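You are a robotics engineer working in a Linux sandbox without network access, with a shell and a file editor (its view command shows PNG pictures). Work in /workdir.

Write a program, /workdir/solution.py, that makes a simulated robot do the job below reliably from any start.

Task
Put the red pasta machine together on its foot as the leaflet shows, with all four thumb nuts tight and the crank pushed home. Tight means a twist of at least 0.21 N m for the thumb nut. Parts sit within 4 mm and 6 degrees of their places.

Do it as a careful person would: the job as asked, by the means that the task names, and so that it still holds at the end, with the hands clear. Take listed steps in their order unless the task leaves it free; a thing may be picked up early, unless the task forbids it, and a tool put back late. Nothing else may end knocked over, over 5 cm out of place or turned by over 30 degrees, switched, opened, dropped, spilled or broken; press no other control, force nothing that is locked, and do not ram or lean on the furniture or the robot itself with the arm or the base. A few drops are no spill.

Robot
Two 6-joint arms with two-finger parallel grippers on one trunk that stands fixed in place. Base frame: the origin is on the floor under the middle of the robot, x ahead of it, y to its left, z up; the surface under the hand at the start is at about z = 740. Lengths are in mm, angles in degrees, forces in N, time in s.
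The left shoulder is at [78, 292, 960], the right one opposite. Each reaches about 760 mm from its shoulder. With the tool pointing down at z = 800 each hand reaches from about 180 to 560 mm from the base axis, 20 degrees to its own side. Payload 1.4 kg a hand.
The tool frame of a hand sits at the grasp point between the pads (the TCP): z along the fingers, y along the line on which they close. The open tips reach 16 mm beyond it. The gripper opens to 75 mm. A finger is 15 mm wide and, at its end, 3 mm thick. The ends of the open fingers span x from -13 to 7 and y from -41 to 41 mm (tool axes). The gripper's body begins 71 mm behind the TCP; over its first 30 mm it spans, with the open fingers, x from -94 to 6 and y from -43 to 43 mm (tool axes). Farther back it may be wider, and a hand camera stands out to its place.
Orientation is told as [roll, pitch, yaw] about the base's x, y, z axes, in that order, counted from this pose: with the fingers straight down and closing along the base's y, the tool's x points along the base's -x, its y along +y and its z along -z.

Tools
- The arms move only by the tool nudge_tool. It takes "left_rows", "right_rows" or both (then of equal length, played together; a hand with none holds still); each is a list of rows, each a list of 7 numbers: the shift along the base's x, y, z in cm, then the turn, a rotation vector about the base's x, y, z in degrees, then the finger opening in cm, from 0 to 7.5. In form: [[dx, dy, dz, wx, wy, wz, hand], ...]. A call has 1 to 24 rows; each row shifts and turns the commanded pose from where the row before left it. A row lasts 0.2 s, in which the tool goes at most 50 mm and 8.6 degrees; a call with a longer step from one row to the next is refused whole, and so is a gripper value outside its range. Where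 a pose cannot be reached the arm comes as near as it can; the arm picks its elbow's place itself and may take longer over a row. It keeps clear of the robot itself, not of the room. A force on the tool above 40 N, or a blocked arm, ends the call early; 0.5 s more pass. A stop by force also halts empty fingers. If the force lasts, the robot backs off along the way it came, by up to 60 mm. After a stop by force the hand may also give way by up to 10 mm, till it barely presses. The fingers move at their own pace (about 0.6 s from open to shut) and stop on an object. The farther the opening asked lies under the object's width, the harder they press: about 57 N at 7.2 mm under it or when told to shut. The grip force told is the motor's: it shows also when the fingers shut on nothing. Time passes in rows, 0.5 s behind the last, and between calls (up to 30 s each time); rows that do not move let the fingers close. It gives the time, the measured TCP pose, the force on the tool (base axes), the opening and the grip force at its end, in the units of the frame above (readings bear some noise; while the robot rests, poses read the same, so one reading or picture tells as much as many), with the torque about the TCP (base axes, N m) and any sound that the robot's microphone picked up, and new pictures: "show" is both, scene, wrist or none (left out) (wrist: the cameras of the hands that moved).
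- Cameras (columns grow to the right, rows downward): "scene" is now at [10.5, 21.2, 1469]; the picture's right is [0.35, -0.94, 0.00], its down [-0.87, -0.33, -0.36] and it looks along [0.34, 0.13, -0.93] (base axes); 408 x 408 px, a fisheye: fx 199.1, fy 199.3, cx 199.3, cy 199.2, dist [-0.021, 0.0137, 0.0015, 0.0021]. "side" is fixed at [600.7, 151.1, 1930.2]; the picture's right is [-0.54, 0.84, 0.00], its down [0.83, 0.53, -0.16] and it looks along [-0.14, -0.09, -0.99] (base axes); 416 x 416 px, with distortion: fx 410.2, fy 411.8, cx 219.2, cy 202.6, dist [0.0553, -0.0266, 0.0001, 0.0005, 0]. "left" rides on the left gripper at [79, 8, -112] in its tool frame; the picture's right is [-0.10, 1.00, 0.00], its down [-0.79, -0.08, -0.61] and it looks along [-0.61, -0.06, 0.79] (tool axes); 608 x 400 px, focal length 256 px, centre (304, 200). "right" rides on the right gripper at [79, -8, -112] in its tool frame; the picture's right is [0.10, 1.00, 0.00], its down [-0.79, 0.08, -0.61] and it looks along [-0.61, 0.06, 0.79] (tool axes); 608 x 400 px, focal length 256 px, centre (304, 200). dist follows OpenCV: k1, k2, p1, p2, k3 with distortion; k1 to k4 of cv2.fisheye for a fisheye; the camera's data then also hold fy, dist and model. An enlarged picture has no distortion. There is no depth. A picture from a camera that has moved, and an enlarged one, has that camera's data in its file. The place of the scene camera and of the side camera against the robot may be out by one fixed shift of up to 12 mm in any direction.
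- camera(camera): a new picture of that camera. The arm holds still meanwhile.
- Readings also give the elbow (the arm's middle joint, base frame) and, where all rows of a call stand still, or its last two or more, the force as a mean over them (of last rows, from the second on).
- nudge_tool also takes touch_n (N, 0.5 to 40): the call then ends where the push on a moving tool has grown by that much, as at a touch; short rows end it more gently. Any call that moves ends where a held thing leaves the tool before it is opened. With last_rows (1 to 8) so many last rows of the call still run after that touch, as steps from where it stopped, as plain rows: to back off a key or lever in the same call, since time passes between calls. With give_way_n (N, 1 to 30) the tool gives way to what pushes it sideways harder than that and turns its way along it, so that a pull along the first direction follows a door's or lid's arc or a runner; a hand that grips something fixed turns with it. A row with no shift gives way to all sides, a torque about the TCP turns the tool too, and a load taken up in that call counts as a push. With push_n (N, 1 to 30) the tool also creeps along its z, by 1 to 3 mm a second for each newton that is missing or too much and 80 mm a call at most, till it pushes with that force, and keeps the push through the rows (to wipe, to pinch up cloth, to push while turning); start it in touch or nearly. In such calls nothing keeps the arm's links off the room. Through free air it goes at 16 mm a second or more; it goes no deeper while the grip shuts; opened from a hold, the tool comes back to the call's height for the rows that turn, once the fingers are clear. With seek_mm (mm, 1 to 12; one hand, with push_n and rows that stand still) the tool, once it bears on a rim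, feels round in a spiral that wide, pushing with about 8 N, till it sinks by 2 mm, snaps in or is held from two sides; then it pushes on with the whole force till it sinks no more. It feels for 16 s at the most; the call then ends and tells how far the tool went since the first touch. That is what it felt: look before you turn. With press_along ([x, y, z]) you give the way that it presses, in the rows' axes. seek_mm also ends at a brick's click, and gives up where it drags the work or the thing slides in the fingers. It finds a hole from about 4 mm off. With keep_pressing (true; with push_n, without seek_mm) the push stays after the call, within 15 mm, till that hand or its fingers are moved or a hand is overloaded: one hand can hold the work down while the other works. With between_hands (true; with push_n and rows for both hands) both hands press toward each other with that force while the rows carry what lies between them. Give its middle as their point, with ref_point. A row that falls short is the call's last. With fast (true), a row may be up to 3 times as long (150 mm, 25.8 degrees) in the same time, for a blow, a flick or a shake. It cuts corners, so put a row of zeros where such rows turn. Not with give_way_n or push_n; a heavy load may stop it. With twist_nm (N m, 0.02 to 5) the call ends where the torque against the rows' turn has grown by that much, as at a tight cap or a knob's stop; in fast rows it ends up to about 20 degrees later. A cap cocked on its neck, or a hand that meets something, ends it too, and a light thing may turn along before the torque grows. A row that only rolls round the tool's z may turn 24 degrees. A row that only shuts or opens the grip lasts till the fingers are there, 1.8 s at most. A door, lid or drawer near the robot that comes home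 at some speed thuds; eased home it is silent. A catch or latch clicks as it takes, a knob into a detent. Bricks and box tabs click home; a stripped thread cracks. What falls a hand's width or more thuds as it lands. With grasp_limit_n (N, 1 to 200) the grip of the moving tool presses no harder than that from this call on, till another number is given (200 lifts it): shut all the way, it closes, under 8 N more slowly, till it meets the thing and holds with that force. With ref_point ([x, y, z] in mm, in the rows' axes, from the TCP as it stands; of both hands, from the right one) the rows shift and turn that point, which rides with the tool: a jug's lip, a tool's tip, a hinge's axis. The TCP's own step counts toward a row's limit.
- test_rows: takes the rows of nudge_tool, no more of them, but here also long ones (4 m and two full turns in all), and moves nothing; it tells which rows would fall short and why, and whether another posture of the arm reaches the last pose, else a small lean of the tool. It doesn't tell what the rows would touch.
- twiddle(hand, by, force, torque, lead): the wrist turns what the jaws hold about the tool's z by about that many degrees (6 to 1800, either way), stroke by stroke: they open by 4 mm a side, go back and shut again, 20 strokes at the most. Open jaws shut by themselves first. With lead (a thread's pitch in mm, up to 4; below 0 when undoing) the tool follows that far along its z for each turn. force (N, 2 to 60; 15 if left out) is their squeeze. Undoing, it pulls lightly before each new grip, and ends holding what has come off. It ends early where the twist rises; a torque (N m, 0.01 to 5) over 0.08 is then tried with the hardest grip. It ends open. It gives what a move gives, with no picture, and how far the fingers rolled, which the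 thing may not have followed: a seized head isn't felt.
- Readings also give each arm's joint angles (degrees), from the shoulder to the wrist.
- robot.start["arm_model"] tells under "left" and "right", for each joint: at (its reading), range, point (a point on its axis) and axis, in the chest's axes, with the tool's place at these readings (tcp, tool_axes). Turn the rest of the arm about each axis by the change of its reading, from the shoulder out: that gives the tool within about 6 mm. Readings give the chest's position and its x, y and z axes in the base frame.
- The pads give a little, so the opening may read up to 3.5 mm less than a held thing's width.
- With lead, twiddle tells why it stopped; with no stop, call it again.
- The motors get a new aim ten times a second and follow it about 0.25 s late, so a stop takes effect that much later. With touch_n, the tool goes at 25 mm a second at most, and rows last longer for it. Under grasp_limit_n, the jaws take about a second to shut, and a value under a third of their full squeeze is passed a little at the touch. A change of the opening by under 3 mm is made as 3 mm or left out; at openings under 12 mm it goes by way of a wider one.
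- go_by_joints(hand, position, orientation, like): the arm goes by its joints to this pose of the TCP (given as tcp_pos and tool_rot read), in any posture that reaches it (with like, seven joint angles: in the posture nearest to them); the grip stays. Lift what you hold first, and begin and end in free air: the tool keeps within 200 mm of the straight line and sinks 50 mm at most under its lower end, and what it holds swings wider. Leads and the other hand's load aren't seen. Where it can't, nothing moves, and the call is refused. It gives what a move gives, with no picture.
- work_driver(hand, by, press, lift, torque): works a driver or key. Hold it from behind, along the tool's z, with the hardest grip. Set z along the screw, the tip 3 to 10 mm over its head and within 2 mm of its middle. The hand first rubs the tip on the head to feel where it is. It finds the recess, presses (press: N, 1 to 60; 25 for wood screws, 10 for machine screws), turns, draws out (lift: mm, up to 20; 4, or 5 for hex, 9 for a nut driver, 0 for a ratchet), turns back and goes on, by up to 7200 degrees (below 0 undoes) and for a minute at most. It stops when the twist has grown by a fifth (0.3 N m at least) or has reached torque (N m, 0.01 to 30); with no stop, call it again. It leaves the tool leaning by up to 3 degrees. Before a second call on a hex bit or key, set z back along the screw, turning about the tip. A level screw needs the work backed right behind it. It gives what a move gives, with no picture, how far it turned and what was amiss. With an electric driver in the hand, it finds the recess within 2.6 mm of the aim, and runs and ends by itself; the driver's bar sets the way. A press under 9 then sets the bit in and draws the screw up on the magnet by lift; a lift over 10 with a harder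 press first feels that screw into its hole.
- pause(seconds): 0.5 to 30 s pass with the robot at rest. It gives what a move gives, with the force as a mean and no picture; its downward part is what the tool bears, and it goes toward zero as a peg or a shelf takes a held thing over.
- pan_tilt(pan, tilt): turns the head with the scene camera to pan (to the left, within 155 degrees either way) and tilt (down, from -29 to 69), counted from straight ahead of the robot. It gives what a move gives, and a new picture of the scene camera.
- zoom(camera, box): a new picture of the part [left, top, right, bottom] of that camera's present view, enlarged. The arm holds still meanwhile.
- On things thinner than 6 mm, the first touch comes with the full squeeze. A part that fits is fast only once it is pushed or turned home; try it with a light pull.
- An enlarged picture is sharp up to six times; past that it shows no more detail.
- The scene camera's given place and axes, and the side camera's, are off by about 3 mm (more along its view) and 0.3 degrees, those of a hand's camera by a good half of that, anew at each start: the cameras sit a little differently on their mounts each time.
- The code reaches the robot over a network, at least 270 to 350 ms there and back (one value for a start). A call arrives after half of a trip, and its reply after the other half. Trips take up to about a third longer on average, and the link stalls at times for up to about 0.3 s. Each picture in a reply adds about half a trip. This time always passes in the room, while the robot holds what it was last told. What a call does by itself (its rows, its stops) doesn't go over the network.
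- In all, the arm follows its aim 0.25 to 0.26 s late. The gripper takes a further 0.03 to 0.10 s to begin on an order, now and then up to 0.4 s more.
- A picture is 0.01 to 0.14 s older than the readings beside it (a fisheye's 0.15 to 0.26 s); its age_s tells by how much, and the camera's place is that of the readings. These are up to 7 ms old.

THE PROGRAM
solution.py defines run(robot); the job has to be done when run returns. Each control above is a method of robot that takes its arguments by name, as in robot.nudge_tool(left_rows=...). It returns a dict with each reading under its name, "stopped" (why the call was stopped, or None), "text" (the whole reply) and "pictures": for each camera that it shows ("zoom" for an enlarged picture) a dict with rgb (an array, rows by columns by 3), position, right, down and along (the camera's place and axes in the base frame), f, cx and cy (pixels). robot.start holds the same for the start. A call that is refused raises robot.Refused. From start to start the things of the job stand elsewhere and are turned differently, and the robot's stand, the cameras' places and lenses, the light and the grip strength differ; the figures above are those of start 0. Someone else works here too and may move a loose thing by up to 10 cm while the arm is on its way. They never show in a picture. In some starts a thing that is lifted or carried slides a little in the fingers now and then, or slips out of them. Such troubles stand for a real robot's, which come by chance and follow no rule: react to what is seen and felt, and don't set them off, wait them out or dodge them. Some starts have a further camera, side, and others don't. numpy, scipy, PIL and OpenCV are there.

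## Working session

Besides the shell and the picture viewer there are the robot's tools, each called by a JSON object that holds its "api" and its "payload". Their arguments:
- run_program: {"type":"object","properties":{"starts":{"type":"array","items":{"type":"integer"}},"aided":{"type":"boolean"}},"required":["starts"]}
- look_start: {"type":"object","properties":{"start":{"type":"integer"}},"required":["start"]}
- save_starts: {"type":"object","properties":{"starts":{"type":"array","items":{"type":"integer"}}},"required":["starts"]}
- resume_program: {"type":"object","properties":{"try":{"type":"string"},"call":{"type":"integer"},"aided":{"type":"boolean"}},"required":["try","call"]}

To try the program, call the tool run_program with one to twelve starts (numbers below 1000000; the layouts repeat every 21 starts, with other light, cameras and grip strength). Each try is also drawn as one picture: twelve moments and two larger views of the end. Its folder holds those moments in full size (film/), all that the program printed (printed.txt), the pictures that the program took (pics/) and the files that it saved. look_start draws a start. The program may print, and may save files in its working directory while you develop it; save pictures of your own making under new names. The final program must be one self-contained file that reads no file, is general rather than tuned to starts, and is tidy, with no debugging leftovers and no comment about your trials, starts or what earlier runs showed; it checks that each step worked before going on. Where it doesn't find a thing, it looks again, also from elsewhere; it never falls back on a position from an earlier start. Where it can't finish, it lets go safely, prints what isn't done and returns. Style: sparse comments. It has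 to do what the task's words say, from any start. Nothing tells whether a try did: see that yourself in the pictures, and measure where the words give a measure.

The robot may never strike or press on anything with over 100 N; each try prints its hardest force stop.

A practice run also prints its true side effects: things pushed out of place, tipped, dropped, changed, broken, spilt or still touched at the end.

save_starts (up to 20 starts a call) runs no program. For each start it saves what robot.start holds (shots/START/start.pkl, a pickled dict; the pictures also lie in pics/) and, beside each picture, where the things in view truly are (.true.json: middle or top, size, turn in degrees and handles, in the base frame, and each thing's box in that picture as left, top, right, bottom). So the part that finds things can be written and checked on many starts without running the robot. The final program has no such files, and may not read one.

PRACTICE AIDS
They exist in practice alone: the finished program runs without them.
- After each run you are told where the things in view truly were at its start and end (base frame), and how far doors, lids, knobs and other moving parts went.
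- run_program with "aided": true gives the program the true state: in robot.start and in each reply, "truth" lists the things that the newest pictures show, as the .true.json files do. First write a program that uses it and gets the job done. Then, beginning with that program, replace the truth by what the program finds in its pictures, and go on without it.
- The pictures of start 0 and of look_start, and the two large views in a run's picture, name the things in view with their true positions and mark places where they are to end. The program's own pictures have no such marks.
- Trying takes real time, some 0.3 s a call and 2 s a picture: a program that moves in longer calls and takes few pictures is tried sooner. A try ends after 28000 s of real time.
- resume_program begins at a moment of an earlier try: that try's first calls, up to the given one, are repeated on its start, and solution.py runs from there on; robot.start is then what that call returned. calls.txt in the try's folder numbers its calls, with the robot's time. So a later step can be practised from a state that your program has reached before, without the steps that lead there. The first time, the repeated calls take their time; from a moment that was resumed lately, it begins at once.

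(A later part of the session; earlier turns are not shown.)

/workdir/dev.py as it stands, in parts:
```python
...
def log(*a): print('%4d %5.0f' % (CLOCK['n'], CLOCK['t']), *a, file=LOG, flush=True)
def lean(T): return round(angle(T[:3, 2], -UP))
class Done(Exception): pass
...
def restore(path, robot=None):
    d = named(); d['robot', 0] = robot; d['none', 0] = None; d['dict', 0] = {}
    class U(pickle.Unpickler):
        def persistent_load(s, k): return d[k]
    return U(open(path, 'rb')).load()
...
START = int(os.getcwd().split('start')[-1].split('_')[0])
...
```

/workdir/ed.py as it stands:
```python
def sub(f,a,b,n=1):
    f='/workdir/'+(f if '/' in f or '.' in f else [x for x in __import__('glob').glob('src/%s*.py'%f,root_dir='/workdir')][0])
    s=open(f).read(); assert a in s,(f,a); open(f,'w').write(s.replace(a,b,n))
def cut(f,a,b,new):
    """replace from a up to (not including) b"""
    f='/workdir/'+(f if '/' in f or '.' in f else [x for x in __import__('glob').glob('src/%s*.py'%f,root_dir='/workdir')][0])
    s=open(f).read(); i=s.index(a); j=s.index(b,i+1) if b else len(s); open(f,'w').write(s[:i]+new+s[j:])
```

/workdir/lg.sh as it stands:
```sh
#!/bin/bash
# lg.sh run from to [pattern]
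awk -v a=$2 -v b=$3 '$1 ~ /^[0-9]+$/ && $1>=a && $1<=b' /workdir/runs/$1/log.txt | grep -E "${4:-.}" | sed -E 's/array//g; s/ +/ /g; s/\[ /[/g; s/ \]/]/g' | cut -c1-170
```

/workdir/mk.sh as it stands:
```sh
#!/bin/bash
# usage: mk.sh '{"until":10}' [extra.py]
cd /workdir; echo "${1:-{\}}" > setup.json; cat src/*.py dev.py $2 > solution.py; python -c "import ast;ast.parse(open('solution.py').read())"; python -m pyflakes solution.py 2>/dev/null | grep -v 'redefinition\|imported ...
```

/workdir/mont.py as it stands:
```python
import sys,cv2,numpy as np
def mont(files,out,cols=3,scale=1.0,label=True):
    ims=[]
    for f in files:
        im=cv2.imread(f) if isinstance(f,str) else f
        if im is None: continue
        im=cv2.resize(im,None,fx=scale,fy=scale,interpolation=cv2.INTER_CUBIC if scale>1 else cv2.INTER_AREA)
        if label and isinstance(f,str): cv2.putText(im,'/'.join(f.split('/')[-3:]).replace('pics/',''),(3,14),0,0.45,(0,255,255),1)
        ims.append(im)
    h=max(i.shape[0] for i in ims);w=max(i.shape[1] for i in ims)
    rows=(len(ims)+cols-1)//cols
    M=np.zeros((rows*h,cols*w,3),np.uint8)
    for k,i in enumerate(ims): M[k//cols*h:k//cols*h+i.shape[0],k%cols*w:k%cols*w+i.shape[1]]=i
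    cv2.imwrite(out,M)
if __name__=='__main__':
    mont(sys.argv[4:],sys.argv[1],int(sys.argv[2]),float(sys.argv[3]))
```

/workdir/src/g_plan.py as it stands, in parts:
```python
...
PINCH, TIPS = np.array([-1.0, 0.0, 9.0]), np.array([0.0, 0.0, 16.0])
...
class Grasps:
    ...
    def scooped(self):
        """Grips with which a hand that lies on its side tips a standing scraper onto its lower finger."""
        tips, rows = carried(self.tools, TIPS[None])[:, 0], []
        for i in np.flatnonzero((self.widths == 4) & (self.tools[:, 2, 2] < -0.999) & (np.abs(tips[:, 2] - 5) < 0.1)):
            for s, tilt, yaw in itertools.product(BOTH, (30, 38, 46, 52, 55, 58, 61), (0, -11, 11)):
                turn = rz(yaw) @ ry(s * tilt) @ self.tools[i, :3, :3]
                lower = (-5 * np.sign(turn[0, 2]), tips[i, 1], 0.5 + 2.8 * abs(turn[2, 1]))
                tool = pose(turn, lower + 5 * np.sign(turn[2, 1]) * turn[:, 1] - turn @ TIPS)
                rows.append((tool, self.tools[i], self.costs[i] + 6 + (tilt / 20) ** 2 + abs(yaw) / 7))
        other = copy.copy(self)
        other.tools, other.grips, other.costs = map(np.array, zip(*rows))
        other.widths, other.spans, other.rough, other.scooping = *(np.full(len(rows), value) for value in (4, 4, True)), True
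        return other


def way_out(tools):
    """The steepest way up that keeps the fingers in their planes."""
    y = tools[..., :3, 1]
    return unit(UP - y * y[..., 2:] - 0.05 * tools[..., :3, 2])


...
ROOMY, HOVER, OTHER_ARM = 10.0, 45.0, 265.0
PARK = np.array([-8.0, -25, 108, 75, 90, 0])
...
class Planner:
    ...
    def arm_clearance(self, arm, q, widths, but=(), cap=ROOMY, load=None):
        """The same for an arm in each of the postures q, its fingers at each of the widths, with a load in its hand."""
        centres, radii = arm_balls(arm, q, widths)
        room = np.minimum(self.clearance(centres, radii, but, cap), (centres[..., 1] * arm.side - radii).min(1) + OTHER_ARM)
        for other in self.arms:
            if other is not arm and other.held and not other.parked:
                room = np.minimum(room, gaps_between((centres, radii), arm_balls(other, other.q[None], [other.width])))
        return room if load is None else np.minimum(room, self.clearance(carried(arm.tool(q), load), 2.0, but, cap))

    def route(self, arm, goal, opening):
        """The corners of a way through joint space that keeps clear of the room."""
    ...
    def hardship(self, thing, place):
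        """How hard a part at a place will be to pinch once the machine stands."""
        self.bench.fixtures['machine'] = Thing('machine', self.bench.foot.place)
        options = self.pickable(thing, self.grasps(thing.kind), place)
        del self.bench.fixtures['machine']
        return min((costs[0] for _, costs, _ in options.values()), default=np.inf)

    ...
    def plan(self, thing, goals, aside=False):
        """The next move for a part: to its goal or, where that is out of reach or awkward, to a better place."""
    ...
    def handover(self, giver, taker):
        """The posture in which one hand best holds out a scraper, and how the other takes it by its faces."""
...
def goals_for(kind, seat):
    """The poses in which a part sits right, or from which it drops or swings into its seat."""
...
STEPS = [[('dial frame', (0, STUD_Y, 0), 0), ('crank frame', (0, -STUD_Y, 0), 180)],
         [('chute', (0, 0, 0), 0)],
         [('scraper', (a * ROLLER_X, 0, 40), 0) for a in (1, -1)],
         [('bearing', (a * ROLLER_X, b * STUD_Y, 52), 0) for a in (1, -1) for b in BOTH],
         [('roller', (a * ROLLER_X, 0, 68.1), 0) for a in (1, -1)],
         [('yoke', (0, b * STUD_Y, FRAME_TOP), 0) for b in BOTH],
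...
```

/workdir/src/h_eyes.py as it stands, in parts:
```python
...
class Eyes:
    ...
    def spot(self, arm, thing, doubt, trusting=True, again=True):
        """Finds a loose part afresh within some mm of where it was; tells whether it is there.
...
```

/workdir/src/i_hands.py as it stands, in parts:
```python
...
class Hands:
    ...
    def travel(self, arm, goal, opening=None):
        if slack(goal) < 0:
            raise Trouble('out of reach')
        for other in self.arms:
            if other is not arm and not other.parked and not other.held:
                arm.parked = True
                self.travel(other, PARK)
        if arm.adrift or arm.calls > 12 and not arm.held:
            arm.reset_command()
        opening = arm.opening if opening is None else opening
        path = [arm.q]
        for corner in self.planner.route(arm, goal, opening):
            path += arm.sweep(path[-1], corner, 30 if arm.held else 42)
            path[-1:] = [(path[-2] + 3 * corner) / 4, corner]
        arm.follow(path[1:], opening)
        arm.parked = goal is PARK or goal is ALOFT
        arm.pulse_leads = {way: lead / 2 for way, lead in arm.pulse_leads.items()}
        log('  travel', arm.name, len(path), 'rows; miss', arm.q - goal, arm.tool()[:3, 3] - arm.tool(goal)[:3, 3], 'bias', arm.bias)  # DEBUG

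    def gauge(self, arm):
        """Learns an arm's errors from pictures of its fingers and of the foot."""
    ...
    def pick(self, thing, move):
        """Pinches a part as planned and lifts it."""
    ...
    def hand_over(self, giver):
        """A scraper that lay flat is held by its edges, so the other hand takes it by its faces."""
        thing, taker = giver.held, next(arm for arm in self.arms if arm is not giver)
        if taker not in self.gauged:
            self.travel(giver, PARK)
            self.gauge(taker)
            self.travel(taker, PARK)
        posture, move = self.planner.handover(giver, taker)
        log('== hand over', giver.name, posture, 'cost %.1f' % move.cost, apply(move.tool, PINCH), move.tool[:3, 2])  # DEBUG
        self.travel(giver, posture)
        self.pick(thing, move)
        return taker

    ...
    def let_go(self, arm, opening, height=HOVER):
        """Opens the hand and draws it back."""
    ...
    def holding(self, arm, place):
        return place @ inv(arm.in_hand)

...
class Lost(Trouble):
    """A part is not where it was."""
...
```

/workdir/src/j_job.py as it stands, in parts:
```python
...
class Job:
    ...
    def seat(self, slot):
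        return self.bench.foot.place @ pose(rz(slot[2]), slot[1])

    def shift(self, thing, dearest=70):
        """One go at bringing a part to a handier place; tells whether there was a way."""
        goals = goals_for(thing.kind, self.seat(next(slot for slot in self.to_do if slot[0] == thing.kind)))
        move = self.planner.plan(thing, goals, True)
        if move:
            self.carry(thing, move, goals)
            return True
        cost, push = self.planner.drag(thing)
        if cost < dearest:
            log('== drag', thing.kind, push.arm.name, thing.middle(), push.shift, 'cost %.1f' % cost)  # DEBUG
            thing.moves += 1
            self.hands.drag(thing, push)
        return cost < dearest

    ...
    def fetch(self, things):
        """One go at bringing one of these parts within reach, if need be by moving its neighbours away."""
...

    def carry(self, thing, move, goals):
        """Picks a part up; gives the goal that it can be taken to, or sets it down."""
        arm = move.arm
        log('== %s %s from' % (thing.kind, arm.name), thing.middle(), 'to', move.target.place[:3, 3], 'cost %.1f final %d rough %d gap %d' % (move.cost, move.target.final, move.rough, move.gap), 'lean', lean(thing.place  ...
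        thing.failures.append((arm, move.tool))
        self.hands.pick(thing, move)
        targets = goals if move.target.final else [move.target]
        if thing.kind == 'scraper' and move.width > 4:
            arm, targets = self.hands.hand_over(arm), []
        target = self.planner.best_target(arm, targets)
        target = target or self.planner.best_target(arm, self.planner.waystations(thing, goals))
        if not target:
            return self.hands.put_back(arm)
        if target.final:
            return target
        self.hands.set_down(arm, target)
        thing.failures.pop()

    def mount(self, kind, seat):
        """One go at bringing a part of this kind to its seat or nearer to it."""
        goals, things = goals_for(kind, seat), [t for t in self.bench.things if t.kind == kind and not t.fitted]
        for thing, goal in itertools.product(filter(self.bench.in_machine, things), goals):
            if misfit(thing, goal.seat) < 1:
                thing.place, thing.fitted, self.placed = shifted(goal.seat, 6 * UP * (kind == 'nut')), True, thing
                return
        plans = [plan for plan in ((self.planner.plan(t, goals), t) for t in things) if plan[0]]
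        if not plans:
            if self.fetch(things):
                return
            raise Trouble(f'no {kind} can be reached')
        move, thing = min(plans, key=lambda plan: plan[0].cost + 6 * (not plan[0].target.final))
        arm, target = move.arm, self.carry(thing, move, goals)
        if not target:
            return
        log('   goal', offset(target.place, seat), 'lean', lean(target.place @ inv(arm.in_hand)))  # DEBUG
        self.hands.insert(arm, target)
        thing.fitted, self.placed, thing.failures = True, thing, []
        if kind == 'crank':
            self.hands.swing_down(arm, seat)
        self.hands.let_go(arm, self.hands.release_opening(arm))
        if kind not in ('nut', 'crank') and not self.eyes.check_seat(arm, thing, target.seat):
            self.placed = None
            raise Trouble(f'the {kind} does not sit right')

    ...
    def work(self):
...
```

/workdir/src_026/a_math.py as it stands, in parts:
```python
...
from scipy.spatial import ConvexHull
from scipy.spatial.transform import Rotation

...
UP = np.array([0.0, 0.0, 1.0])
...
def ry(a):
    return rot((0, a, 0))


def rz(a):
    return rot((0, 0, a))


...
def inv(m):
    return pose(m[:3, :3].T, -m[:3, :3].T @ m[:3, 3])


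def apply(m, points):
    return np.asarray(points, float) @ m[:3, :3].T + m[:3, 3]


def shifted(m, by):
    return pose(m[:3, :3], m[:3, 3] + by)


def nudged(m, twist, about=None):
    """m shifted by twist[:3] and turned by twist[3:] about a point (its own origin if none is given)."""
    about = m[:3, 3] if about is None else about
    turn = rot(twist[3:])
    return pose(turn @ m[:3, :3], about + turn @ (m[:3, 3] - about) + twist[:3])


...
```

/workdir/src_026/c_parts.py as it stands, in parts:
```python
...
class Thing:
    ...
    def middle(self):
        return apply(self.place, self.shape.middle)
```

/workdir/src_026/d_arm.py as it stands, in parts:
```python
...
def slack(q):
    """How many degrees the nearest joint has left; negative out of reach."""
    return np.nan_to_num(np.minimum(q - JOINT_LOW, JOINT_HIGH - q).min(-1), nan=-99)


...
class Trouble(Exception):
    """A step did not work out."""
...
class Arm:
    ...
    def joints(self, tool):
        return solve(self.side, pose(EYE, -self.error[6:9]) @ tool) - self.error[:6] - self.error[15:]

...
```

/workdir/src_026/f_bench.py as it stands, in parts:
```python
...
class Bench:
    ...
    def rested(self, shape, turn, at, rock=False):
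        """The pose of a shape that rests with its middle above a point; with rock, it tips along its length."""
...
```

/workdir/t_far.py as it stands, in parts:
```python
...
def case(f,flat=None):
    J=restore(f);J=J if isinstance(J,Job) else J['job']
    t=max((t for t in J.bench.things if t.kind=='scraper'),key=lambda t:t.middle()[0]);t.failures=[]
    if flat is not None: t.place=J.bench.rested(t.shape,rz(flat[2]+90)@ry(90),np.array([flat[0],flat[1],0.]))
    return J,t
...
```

```bash
cd /workdir && export OMP_NUM_THREADS=1 OPENBLAS_NUM_THREADS=1; cat > e.py <<'E'
from ed import *
sub('a','from scipy.spatial.transform','from scipy.spatial.distance import cdist\nfrom scipy.spatial.transform')
sub('g','other.held and not other.parked:','other.held:')
cut('i','        if taker not in self.gauged:','        posture, move =','''        self.travel(giver, PARK)
        self.gauge(taker)
''')
sub('i','''        self.travel(giver, posture)
''','''        self.travel(giver, posture)
        thing.failures.append((taker, move.tool))
''')
sub('j','self.carry(thing, move, goals)\n            return True','self.carry(thing, move, goals, True)\n            return True')
sub('j','def carry(self, thing, move, goals):','def carry(self, thing, move, goals, aside=False):')
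sub('j','self.hands.hand_over(arm), []','self.hands.hand_over(arm), [] if aside else goals')
sub('j','        arm, target = move.arm, self.carry(thing, move, goals)\n        if not target:\n            return\n','        target = self.carry(thing, move, goals)\n        if not target:\n            return\n        arm = next(arm for arm in self.arms if arm.held)\n')
E
python e.py
cat > x3.py <<'E'
def flat_job(job):
    B,P,H=job.bench,job.planner,job.hands
    def step(self, slot):
        scr=[t for t in B.things if t.kind=='scraper']
        if len(scr)<2: raise Trouble('no scraper')
        if not hasattr(self,'knocked'):
            far=[t for t in scr if np.isinf(P.hardship(t,t.place)) and t.middle()[0]>600 and t.place[2,2]>0.9]
            if far and START%21 in (5,18,9): self.fetch(far); return False
            if all(t.place[2,2]>0.9 for t in scr):
                t=min(scr,key=lambda t:t.middle()[0]); goals=goals_for('scraper',self.seat(STEPS[2][0]))
                move=P.plan(t,goals,True); H.pick(t,move); arm=move.arm
                ways=[nudged(shifted(move.target.place,12*UP),np.r_[0,0,0,s*35*move.target.place[:3,1]]) for s in ((1,-1) if START%2 else (-1,1))]
                place=next(p for p in ways if slack(arm.joints(H.holding(arm,p)))>3)
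                H.travel(arm,arm.joints(H.holding(arm,place))); H.let_go(arm,30); t.place=move.target.place; t.upset=True
                self.knocked=True; log('KNOCKED')
                if not self.eyes.spot(arm,t,8): raise Lost(t)
            self.knocked=True
            return False
        flat=[t for t in scr if t.place[2,2]<0.5]
        if not flat: raise Done()
        if not self.fetch(flat): raise Done()
        return False
    Job.step = step
    job.work()
E
cat > t_ho.py <<'E'
from t_far import *
import time
for f in ('runs/025_start39/ck_0011.pk','runs/025_start26/ck_0011.pk','runs/026_start30/ck_0011.pk'):
    J,t=case(f);goals=goals_for('scraper',J.seat(STEPS[2][0]));t0=time.time()
    m=J.planner.plan(t,goals,True)
    if m is None: print(None);continue
    T=t.place@m.tool
    print(m.arm.name,'%.1f'%m.cost,m.scooping,m.gap,'lean',lean(T),T[:3,1],apply(m.grip,PINCH),apply(m.tool,[TIPS+(0,5,0),TIPS-(0,5,0)]),m.arm.joints(T),'%.0fs'%(time.time()-t0))
J=restore('runs/025_start42/ck_0276.pk');J=J if isinstance(J,Job) else J['job']
b,P=J.bench,J.planner
t=[t for t in b.things if t.kind=='scraper' and not t.fitted][0]
goals=goals_for('scraper',J.seat(J.to_do[0]))
for x,y,yaw in ((330,-20,0),(330,-20,180),(330,100,30),(330,100,210),(623,-376,30),(623,-376,210),(623,-376,100)):
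    t.place=b.rested(t.shape,rz(yaw)@ry(90),np.array([x,y,0.]));t.failures=[];t.moves=0;t0=time.time()
    m=P.plan(t,goals)
    if not m: print(x,y,yaw,None);continue
    a=m.arm;o=[x for x in J.arms if x is not a][0];a.held=t;a.in_hand=inv(m.grip);a.q=PARK;o.q=PARK;a.carry()
    print(x,y,yaw,a.name,'cost %.1f'%m.cost,apply(m.grip,PINCH),'%.0fs'%(time.time()-t0),end=' | ')
    try:
        q,mv=P.handover(a,o);a.q=q;a.carry();T=t.place@mv.tool
        print('%.1f'%mv.cost,q.round(),o.joints(T).round(),apply(mv.tool,PINCH),t.place[:3,1],'%.0fs'%(time.time()-t0),len(P.route(o,o.joints(shifted(T,HOVER*way_out(T))),22)),'%.0fs'%(time.time()-t0))
    except Trouble as e: print(e)
    a.held=None
E
./mk.sh '{"secs":330,"troubles":5,"call_fn":"flat_job","looks":1}' x3.py; python t_ho.py 2>&1 | tail -30
```

```text
right 40.9 True 3.0 lean 61 [0.44 0.2  0.88] [  0. -20.  12.] [[ -0.24 -18.07  11.7 ]
 [ -5.   -19.     2.95]] [17.46 89.77 34.79 -5.41 83.33 86.31] 1s
right 28.3 True 3.0 lean 46 [-0.6  -0.35 -0.72] [  0. -20.  12.] [[ -5.   -21.     2.51]
 [  1.82 -22.33   9.71]] [   9.29   78.36   45.66   11.99   74.68 -105.26] 1s
right 20.8 False 9.0 lean 41 [-0.93  0.3  -0.19] [  0. -40.  12.] [[ -1.09 -34.87   5.11]
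 [  7.08 -40.31   7.02]] [  4.93  69.5   51.41  32.42  58.2  -63.57] 1s
330 -20 0 right cost 29.5 [-5.96 -0.47  7.5 ] 2s | 11.8 [  36.   -2.  131.   -0.   62. -104.] [ 28.   3. 112.  32.  56.  14.] [ 0. 66. 10.] [-0.87  0.5  -0.  ] 2s 1 2s
330 -20 180 right cost 31.5 [-6.   0.   7.5] 2s | 11.2 [28. 27. 79. 54. 59. 35.] [ 31.  -5. 137. -10.  65.  56.] [ 0. 40. 10.] [-1. -0. -0.] 2s 1 2s
330 100 30 right cost 25.5 [ -6.  -40.    7.5] 2s | 10.2 [ 29.   9. 113.  21.  55. -99.] [25. 25. 83. 59. 48. 17.] [ 0. 40. 10.] [-0.81  0.47  0.34] 2s 1 2s
330 100 210 right cost 25.5 [-6.  40.   7.5] 2s | 13.2 [ 28.  28.  79.  64.  51. -19.] [ 28.   5. 120.   9.  61.  59.] [ 0.  0. 12.] [-0.66 -0.66 -0.34] 2s 1 2s
623 -376 30 right cost 43.2 [-5.96 64.47  7.5 ] 2s | 7.6 [ 44.  -4. 117.  28.  64. -99.] [25. 23. 90. 42. 52. 35.] [ 0.  0. 10.] [-0.91  0.24  0.34] 2s 1 2s
623 -376 210 right cost 43.1 [ -5.96 -64.47   7.5 ] 2s | 8.7 [19. 35. 74. 49. 48. 40.] [ 27.  10. 112.  14.  56.  34.] [ 0.  0. 10.] [-0.97  0.26 -0.  ] 2s 1 2s
623 -376 100 right cost 36.6 [-5.96 64.47  7.5 ] 1s | 9.5 [ 31.   8. 109.  31.  56.  69.] [25. 23. 90. 42. 52. 35.] [ 0.  0. 10.] [-0.91  0.24  0.34] 2s 1 2s
```

```bash
cd /workdir && export OMP_NUM_THREADS=1 OPENBLAS_NUM_THREADS=1; python - <<'E'
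from ed import *
sub('g','self.costs[i] + 6 + (tilt / 20) ** 2 + abs(yaw) / 7','self.costs[i] + 8 - abs(tips[i, 1]) / 12 + (tilt / 20) ** 2 + abs(yaw) / 7')
E
./mk.sh '{"secs":300,"troubles":3,"call_fn":"flat_job","looks":1}' x3.py; python t_ho.py 2>&1 | head -6
```

```text
right 41.3 True 3.0 lean 61 [0.44 0.2  0.88] [  0. -20.  12.] [[ -0.24 -18.07  11.7 ]
 [ -5.   -19.     2.95]] [17.46 89.77 34.79 -5.41 83.33 86.31] 1s
right 25.8 True 3.0 lean 46 [0.52 0.46 0.72] [ 0. 66. 12.] [[ 1.95 67.    9.71]
 [-5.   67.    2.51]] [ 6.72 81.22 38.96 19.49 65.54 64.04] 1s
right 20.8 False 9.0 lean 41 [-0.93  0.3  -0.19] [  0. -40.  12.] [[ -1.09 -34.87   5.11]
 [  7.08 -40.31   7.02]] [  4.93  69.5   51.41  32.42  58.2  -63.57] 1s
```

{"api": "run_program", "payload": {"starts": [39,26,42,31], "aided": true}}

```text
start 39: the program ran to its end; ended at 110 s after 55 calls; force stops 0; side effects: none; picture: runs/027_start39/film.png
truly, at the start (base frame, mm): dial side frame middle [568.0, 171.0, 771.0], turned -166.0 degrees; crank side frame middle [737.0, -163.0, 771.0], turned 92.0 degrees; dough chute middle [371.0, 50.0, 758.0], turned -107.0 degrees; scraper middle [736.0, 0.0, 747.0], turned -76.0 degrees; steel roller middle [341.0, -262.0, 760.0], turned -87.0 degrees; yoke middle [505.0, 164.0, 760.0], turned -8.0 degrees; scraper middle [513.0, -274.0, 754.0], turned -165.0 degrees; steel roller middle [394.0, -259.0, 760.0], turned -87.0 degrees; yoke middle [410.0, 447.0, 760.0], turned 157.0 degrees; brass bearing middle [489.0, 348.0, 755.0], turned -64.0 degrees; brass bearing middle [555.0, 494.0, 755.0], turned -111.0 degrees; brass bearing middle [318.0, 179.0, 755.0], turned 79.0 degrees; brass bearing middle [525.0, 262.0,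 755.0], turned -148.0 degrees; hopper middle [411.0, 252.0, 758.0], turned -79.0 degrees; crank middle [438.0, -442.0, 750.0], turned -60.0 degrees; thumb nut middle [631.0, -152.0, 748.0], turned 24.0 degrees
truly, at the end (base frame, mm): dial side frame middle [568.0, 171.0, 771.0], turned -166.0 degrees; crank side frame middle [338.0, -507.0, 771.0], turned -31.0 degrees; dough chute middle [371.0, 50.0, 758.0], turned -107.0 degrees; scraper middle [756.0, 7.0, 742.0], turned -70.0 degrees; steel roller middle [341.0, -262.0, 760.0], turned -87.0 degrees; yoke middle [505.0, 164.0, 760.0], turned -8.0 degrees; scraper middle [513.0, -274.0, 754.0], turned -165.0 degrees; steel roller middle [394.0, -259.0, 760.0], turned -87.0 degrees; yoke middle [410.0, 447.0, 760.0], turned 157.0 degrees; brass bearing middle [489.0, 348.0, 755.0], turned -64.0 degrees; brass bearing middle [555.0, 494.0, 755.0], turned -111.0 degrees; brass bearing middle [318.0, 179.0, 755.0], turned 79.0 degrees; brass bearing middle [525.0, 262.0, 755.0], turned -148.0 degrees; hopper middle [411.0, 252.0, 758.0], turned -79.0 degrees; crank middle [438.0, -442.0, 750.0], turned -60.0 degrees; thumb nut middle [631.0, -152.0, 748.0], turned 24.0 degrees
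left 19 calls 55 sim 109 real 189 cpu 14

start 26: the program ran to its end; ended at 198 s after 100 calls; force stops 0; side effects: none; picture: runs/027_start26/film.png
truly, at the start (base frame, mm): dial side frame middle [720.0, -44.0, 771.0], turned -121.0 degrees; crank side frame middle [542.0, -498.0, 771.0], turned 4.0 degrees; dough chute middle [350.0, -2.0, 758.0], turned 14.0 degrees; scraper middle [746.0, -166.0, 747.0], turned -48.0 degrees; steel roller middle [305.0, -204.0, 752.0], turned -94.0 degrees; yoke middle [520.0, 216.0, 760.0], turned -25.0 degrees; scraper middle [537.0, -195.0, 754.0], turned 159.0 degrees; steel roller middle [411.0, -232.0, 760.0], turned -96.0 degrees; yoke middle [337.0, 187.0, 760.0], turned 173.0 degrees; brass bearing middle [503.0, 500.0, 755.0], turned 14.0 degrees; brass bearing middle [585.0, 117.0, 755.0], turned -174.0 degrees; brass bearing middle [578.0, 321.0, 755.0], turned 129.0 degrees; brass bearing middle [431.0, 326.0, 755.0], turned -100.0 degrees; hopper middle [417.0, 199.0, 758.0], turned 79.0 degrees; crank middle [452.0, -425.0, 750.0], turned -103.0 degrees; thumb nut middle [695.0, -318.0, 748.0], turned -46.0 degrees
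truly, at the end (base frame, mm): dial side frame middle [720.0, -44.0, 771.0], turned -121.0 degrees; crank side frame middle [542.0, -498.0, 771.0], turned 4.0 degrees; dough chute middle [350.0, -2.0, 758.0], turned 14.0 degrees; scraper middle [353.0, 416.0, 747.0], turned 30.0 degrees; steel roller middle [305.0, -204.0, 752.0], turned -94.0 degrees; yoke middle [520.0, 216.0, 760.0], turned -25.0 degrees; scraper middle [537.0, -195.0, 754.0], turned 159.0 degrees; steel roller middle [411.0, -232.0, 760.0], turned -96.0 degrees; yoke middle [337.0, 187.0, 760.0], turned 173.0 degrees; brass bearing middle [503.0, 500.0, 755.0], turned 14.0 degrees; brass bearing middle [585.0, 117.0, 755.0], turned -174.0 degrees; brass bearing middle [578.0, 321.0, 755.0], turned 129.0 degrees; brass bearing middle [431.0, 326.0, 755.0], turned -100.0 degrees; hopper middle [417.0, 199.0, 758.0], turned 79.0 degrees; crank middle [452.0, -425.0, 750.0], turned -103.0 degrees; thumb nut middle [695.0, -318.0, 748.0], turned -46.0 degrees
left 19 calls 100 sim 198 real 298 cpu 19

start 42: the program ran to its end; ended at 167 s after 77 calls; force stops 0; side effects: none; picture: runs/027_start42/film.png
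truly, at the start (base frame, mm): dial side frame middle [530.0, 374.0, 771.0], turned 106.0 degrees; crank side frame middle [599.0, -124.0, 771.0], turned -90.0 degrees; dough chute middle [318.0, 35.0, 758.0], turned 91.0 degrees; scraper middle [477.0, -108.0, 755.0], turned 89.0 degrees; steel roller middle [350.0, -161.0, 760.0], turned -91.0 degrees; yoke middle [501.0, 477.0, 760.0], turned 2.0 degrees; scraper middle [628.0, -379.0, 747.0], turned -163.0 degrees; steel roller middle [403.0, -162.0, 760.0], turned -91.0 degrees; yoke middle [295.0, 255.0, 760.0], turned -1.0 degrees; brass bearing middle [573.0, 527.0, 755.0], turned -40.0 degrees; brass bearing middle [434.0, 491.0, 755.0], turned -103.0 degrees; brass bearing middle [325.0, 382.0, 755.0], turned 50.0 degrees; brass bearing middle [508.0, 282.0, 755.0], turned -43.0 degrees; hopper middle [387.0, 239.0, 758.0], turned -110.0 degrees; crank middle [406.0, -336.0, 750.0], turned -108.0 degrees; thumb nut middle [632.0, 75.0, 748.0], turned -105.0 degrees
truly, at the end (base frame, mm): dial side frame middle [530.0, 374.0, 771.0], turned 106.0 degrees; crank side frame middle [599.0, -124.0, 771.0], turned -90.0 degrees; dough chute middle [318.0, 35.0, 758.0], turned 91.0 degrees; scraper middle [365.0, 471.0, 747.0], turned -60.0 degrees; steel roller middle [350.0, -161.0, 760.0], turned -91.0 degrees; yoke middle [501.0, 477.0, 760.0], turned 2.0 degrees; scraper middle [628.0, -379.0, 747.0], turned -163.0 degrees; steel roller middle [403.0, -162.0, 760.0], turned -91.0 degrees; yoke middle [295.0, 255.0, 760.0], turned -1.0 degrees; brass bearing middle [573.0, 527.0, 755.0], turned -40.0 degrees; brass bearing middle [434.0, 491.0, 755.0], turned -103.0 degrees; brass bearing middle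 [325.0, 382.0, 755.0], turned 50.0 degrees; brass bearing middle [508.0, 282.0, 755.0], turned -43.0 degrees; hopper middle [387.0, 239.0, 758.0], turned -110.0 degrees; crank middle [406.0, -336.0, 750.0], turned -108.0 degrees; thumb nut middle [632.0, 75.0, 748.0], turned -105.0 degrees
left 19 calls 77 sim 167 real 266 cpu 19

start 31: the program ran to its end; ended at 157 s after 74 calls; force stops 0; side effects: none; picture: runs/027_start31/film.png
truly, at the start (base frame, mm): dial side frame middle [536.0, 135.0, 771.0], turned -94.0 degrees; crank side frame middle [596.0, -511.0, 771.0], turned -120.0 degrees; dough chute middle [674.0, -149.0, 758.0], turned 123.0 degrees; scraper middle [544.0, -274.0, 747.0], turned 110.0 degrees; steel roller middle [335.0, -300.0, 760.0], turned -90.0 degrees; yoke middle [559.0, 199.0, 760.0], turned -99.0 degrees; scraper middle [342.0, -132.0, 747.0], turned -137.0 degrees; steel roller middle [388.0, -300.0, 760.0], turned -90.0 degrees; yoke middle [343.0, 321.0, 760.0], turned 104.0 degrees; brass bearing middle [482.0, 477.0, 755.0], turned 116.0 degrees; brass bearing middle [603.0, 271.0, 755.0], turned 99.0 degrees; brass bearing middle [479.0, 317.0, 755.0], turned 126.0 degrees; brass bearing middle [525.0, 284.0, 755.0], turned 61.0 degrees; hopper middle [370.0, 166.0, 758.0], turned -55.0 degrees; crank middle [470.0, -496.0, 750.0], turned -84.0 degrees; thumb nut middle [613.0, -259.0, 748.0], turned 86.0 degrees
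truly, at the end (base frame, mm): dial side frame middle [536.0, 135.0, 771.0], turned -94.0 degrees; crank side frame middle [596.0, -511.0, 771.0], turned -120.0 degrees; dough chute middle [674.0, -149.0, 758.0], turned 123.0 degrees; scraper middle [544.0, -274.0, 747.0], turned 110.0 degrees; steel roller middle [335.0, -300.0, 760.0], turned -90.0 degrees; yoke middle [559.0, 199.0, 760.0], turned -99.0 degrees; scraper middle [361.0, -445.0, 747.0], turned -1.0 degrees; steel roller middle [388.0, -300.0, 760.0], turned -90.0 degrees; yoke middle [343.0, 321.0, 760.0], turned 104.0 degrees; brass bearing middle [482.0, 477.0, 755.0], turned 116.0 degrees; brass bearing middle [603.0, 271.0, 755.0], turned 99.0 degrees; brass bearing middle [479.0, 317.0, 755.0], turned 126.0 degrees; brass bearing middle [525.0, 284.0, 755.0], turned 61.0 degrees; hopper middle [370.0, 166.0, 758.0], turned -55.0 degrees; crank middle [470.0, -496.0, 750.0], turned -84.0 degrees; thumb nut middle [613.0, -259.0, 748.0], turned 86.0 degrees
left 19 calls 74 sim 156 real 240 cpu 20
```

```bash
cd /workdir; for r in 26 42 31; do echo "--- $r"; ./lg.sh 027_start$r 0 200 '==|TROUBLE|KNOCK|width|held|load|landed|slid|shut|set down|TEXT|dipped' | cut -c1-140; done; echo; ./lg.sh 027_start39 36 60;  python mont.py v/a.png 3 1 runs/027_start39/n/*look.jpg runs/027_start26/n/*look.jpg
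```

```text
--- 26
 11 11 == scraper right from [741.38 -161.96 747.49] to [330. -475. 740.] cost 25.8 final 0 rough 1 gap 3 lean 46 0 slant [-46. 0. 0.] pinch
 27 55 landed at [-9.18 -7.05 0.88 -0.33 0.3 0.32]
 28 57 landed at [-6.49 -6.82 4.8 -0.18 -0.39 0.36]
 30 60 slid to [-1.77 -4.66 1.45 0.12 0.79 0.14] [2.3 0.5 0.2]
 31 62 slid to [-0.95 -3.32 1.37 0.12 0.28 0.22] [0.5 0. -0.5]
 32 63 slid to [-1.3 -3.73 0.98 0.17 0.28 0.23] [-5.7 -0.4 2.]
 35 68 shut at [-0.9 -0.84 1.31 0.15 0.45 0.13] [0. -0.4 0.2]
 36 68 width 3.2 of 4
 38 71 load [-4.9 -1.8 1.83 -0.33 -2.69 -2.44] q 0.85 n 307
 41 79 load [0.72 -0.21 -1.82 1.2 -1.45 0.13] q 0.82 n 387
 42 82 set down at [1.45 0.34 2.53 0.46 -0.6 0.38]
 52 97 width 3.2 of 4
 54 99 load [0.76 0.11 -6.63 1.53 -3.24 0.11] q 0.88 n 669
 57 108 KNOCKED
 58 108 == scraper right from [314.5 -450.63 740.87] to [312.5 -450. 742.] cost 31.8 final 0 rough 1 gap 9 lean 2 0 slant [0. 0. 0.] pinch [
 65 121 dipped from 0.453417734049367 to [-1.69 2.06 0.45 0.13 0.45 0.12]
 66 123 dipped from 0.44190795554141005 to [-1.9 1.92 0.45 0.11 0.44 0.1]
 67 124 width 13.6 of 15
 69 126 load [0.66 -2.48 -3.2 0.12 -0.76 -0.24] q 0.90 n 897
 78 150 == hand over right [20.72 22.32 90.75 33.42 53.7 45.74] cost 8.3 [0. 0. 10.] [0. -0.45 -0.89]
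 82 163 held [4.76 -6.37 3.68 -5.62 -0.08 1.79] q 0.81 n 1068
 84 166 held [-0.28 -2.56 -1.98 3.18 1.56 -3.04] q 0.79 n 1049
 88 173 width 3.2 of 4
 92 179 load [0.81 -1.15 -0.47 0.17 -0.81 0.68] q 0.78 n 942
 96 191 load [1.3 -0.17 0.71 -4.93 -1.73 -0.36] q 0.81 n 933
 97 194 set down at [-1.34 -2.98 2.11 -0.84 0.53 -0.71]
--- 42
 25 55 width 3.1 of 4
 27 57 load [0.29 -0.14 1.97 0.26 2.49 0.07] q 0.88 n 730
 31 68 KNOCKED
 32 68 == scraper right from [372.97 50.86 742.41] to [323.5 -378.75 742.] cost 34.3 final 0 rough 1 gap 9 lean 2 0 slant [0. 0. 0.] pinch [
 41 86 dipped from 3.302702062421531 to [-0.26 -1.01 3.24 0.35 0.61 0.37]
 42 88 dipped from 3.249278432813071 to [-0.25 -1.06 3.28 0.35 0.64 0.36]
 43 89 width 13.5 of 15
 45 91 load [0.71 1.18 3.21 2.25 -0.12 -0.49] q 0.88 n 408
 55 117 == hand over right [27.07 24.8 85.4 64. 51.33 -22.36] cost 8.6 [0. 0. 12.] [0. 0.45 -0.89]
 59 130 held [1.85 -5.65 1.31 -2.67 -1.05 1.26] q 0.89 n 916
 61 133 held [-2.71 -2.72 -0.84 -0.5 -0.57 -0.43] q 0.86 n 938
 64 138 width 3.4 of 4
 68 144 load [-0. -1.67 -0.64 -1.99 1.37 -4.9] q 0.83 n 923
 73 160 load [0.06 -0.26 -0.09 1.25 0.87 -0.02] q 0.81 n 963
 74 163 set down at [-3.76 4.2 6.94 2.66 1.41 -0.42]
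--- 31
 25 48 width 3.2 of 4
 27 51 load [0.17 0.77 -4.66 1.63 2.55 0.2] q 0.88 n 690
 30 59 KNOCKED
 31 59 == scraper left from [300.52 44.13 741.37] to [462.5 200. 742.] cost 20.7 final 0 rough 1 gap 9 lean 2 0 slant [0. 0. 0.] pinch [-6. 
 49 101 dipped from 2.030819574983866 to [-1.87 2.36 2.06 0.86 0.68 -0.06]
 50 103 dipped from 2.0462714185982804 to [-2. 2.4 2.1 0.91 0.75 -0.07]
 51 104 width 13.4 of 15
 53 106 load [0.65 -2.8 0.69 -0.18 0.67 0.88] q 0.90 n 330
 54 112 == hand over left [28.6 22. 89.64 60.78 51.71 -24.95] cost 8.5 [0. 0. 12.] [0. -0.45 -0.89]
 57 120 held [-2.55 2.98 3.01 1.96 -0.31 0.56] q 0.83 n 1048
 59 123 held [2.53 -3.1 2.21 1.36 -0.07 2.21] q 0.83 n 973
 62 128 width 3.4 of 4
 66 134 load [-3.18 -5.93 3.48 1.13 -1.93 -1.25] q 0.85 n 691
 70 149 load [-1.52 -0.09 0.6 -0.48 -2.68 -0.43] q 0.88 n 664
 71 152 set down at [5.15 -0.36 4.52 0.1 -1.01 -0.49]

 36 70 travel right 3 rows; miss [0.15 -0.03 -0.03 0.01 0.05 0.03] [-0.35 1.59 0.55] bias [-0.11 -0.4 0.01 0.12 0.06 -0.12]
 37 70 others [(473, 10, np.False_, ([0.29, 0. , 0.96])), (559, 17, np.True_, ([-0.16, -0.13, 0.98])), (1496, 179, np.True_, ([-1. , -0.01, 0.02])), (1360, 146, np.True_,
 37 70 spot [(([11.73, 14.99, 1.15, -29.32, 84.69, 1.91]), 'agree 0.93 q 0.88 shown 0.99')]
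 37 70 TROUBLE the scraper is not as it seemed
 37 70 CHECKPOINT 19
 37 70 CHECKPOINT 19
 37 70 == crank frame right from [741.56 -161.22 770.94] to [324.8 -497. 740.] cost 14.2 final 0 rough 0 gap 9 lean 45 45 slant [0. 0. 0.] pinch [-30. 0. 47.] [0. 1. 0.]
 37 70 cpu 2.3
 39 80 travel right 23 rows; miss [-0.04 -0.19 -0.41 0.48 0.23 -0.25] [0.57 -1.21 3.74] bias [-0.1 -0.35 0.11 0. 0. -0.05]
 40 80 spot [(([1.42, -5.94, 3.26, -0.3 , 0.07, 6.41]), 'agree 0.87 q 0.85 shown 0.96')]
 40 80 frames [(2324, 161, 8), (2227, 126, -172), (2832, 179, 8), (2384, 138, -172)]
 42 83 spot [(([-0.85, 0.73, 1.03, -0.13, 0.42, 0.18]), 'agree 0.96 q 0.87 shown 0.90')]
 42 83 at 14 miss in tool [2.48 -0.85 0.69 0.35 -0.01 0.24]
 44 87 pulse [0. -0.36 0. -0.68 0.17 0.] got [0.01 -0.58 0.11 -0.84 0.02 0.01]
 45 89 pulse [0. 0. 0. 0.37 0.16 0.] got [0. 0.06 -0.19 0.76 0.28 0.02]
 45 89 at 0 miss in tool [0.33 -0.17 -1.57 0.32 0.17 -0.02]
 46 90 width 21.8 of 22
 48 93 load [-0. 0.1 0.37 0.42 0.06 0.53] q 0.87 n 1369
 50 102 travel right 34 rows; miss [-0.16 -0.37 0.02 0.75 0.43 0.19] [-2.54 -1.33 2.98] bias [-0.08 -0.1 -0.35 -0.03 -0.2 -0.14]
 51 102 load [-0.1 -0.11 0.07 -0.08 0.02 -0.01] q 0.87 n 1373
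 52 106 set down at [-0.5 -4.61 4.82 -1.2 0.13 0.1]
 55 109 spot [(([-2.05, -2.38, 4.07, -0.85, 1.48, -0.]), 'agree 0.94 q 0.84 shown 0.79')]
 55 109 frames [(2061, 145, -120), (1832, 137, 60), (2176, 149, -120), (2141, 135, 60)]
 55 109 CHECKPOINT 19
 55 109 DONE
 55 109 CHECKPOINT 19
```

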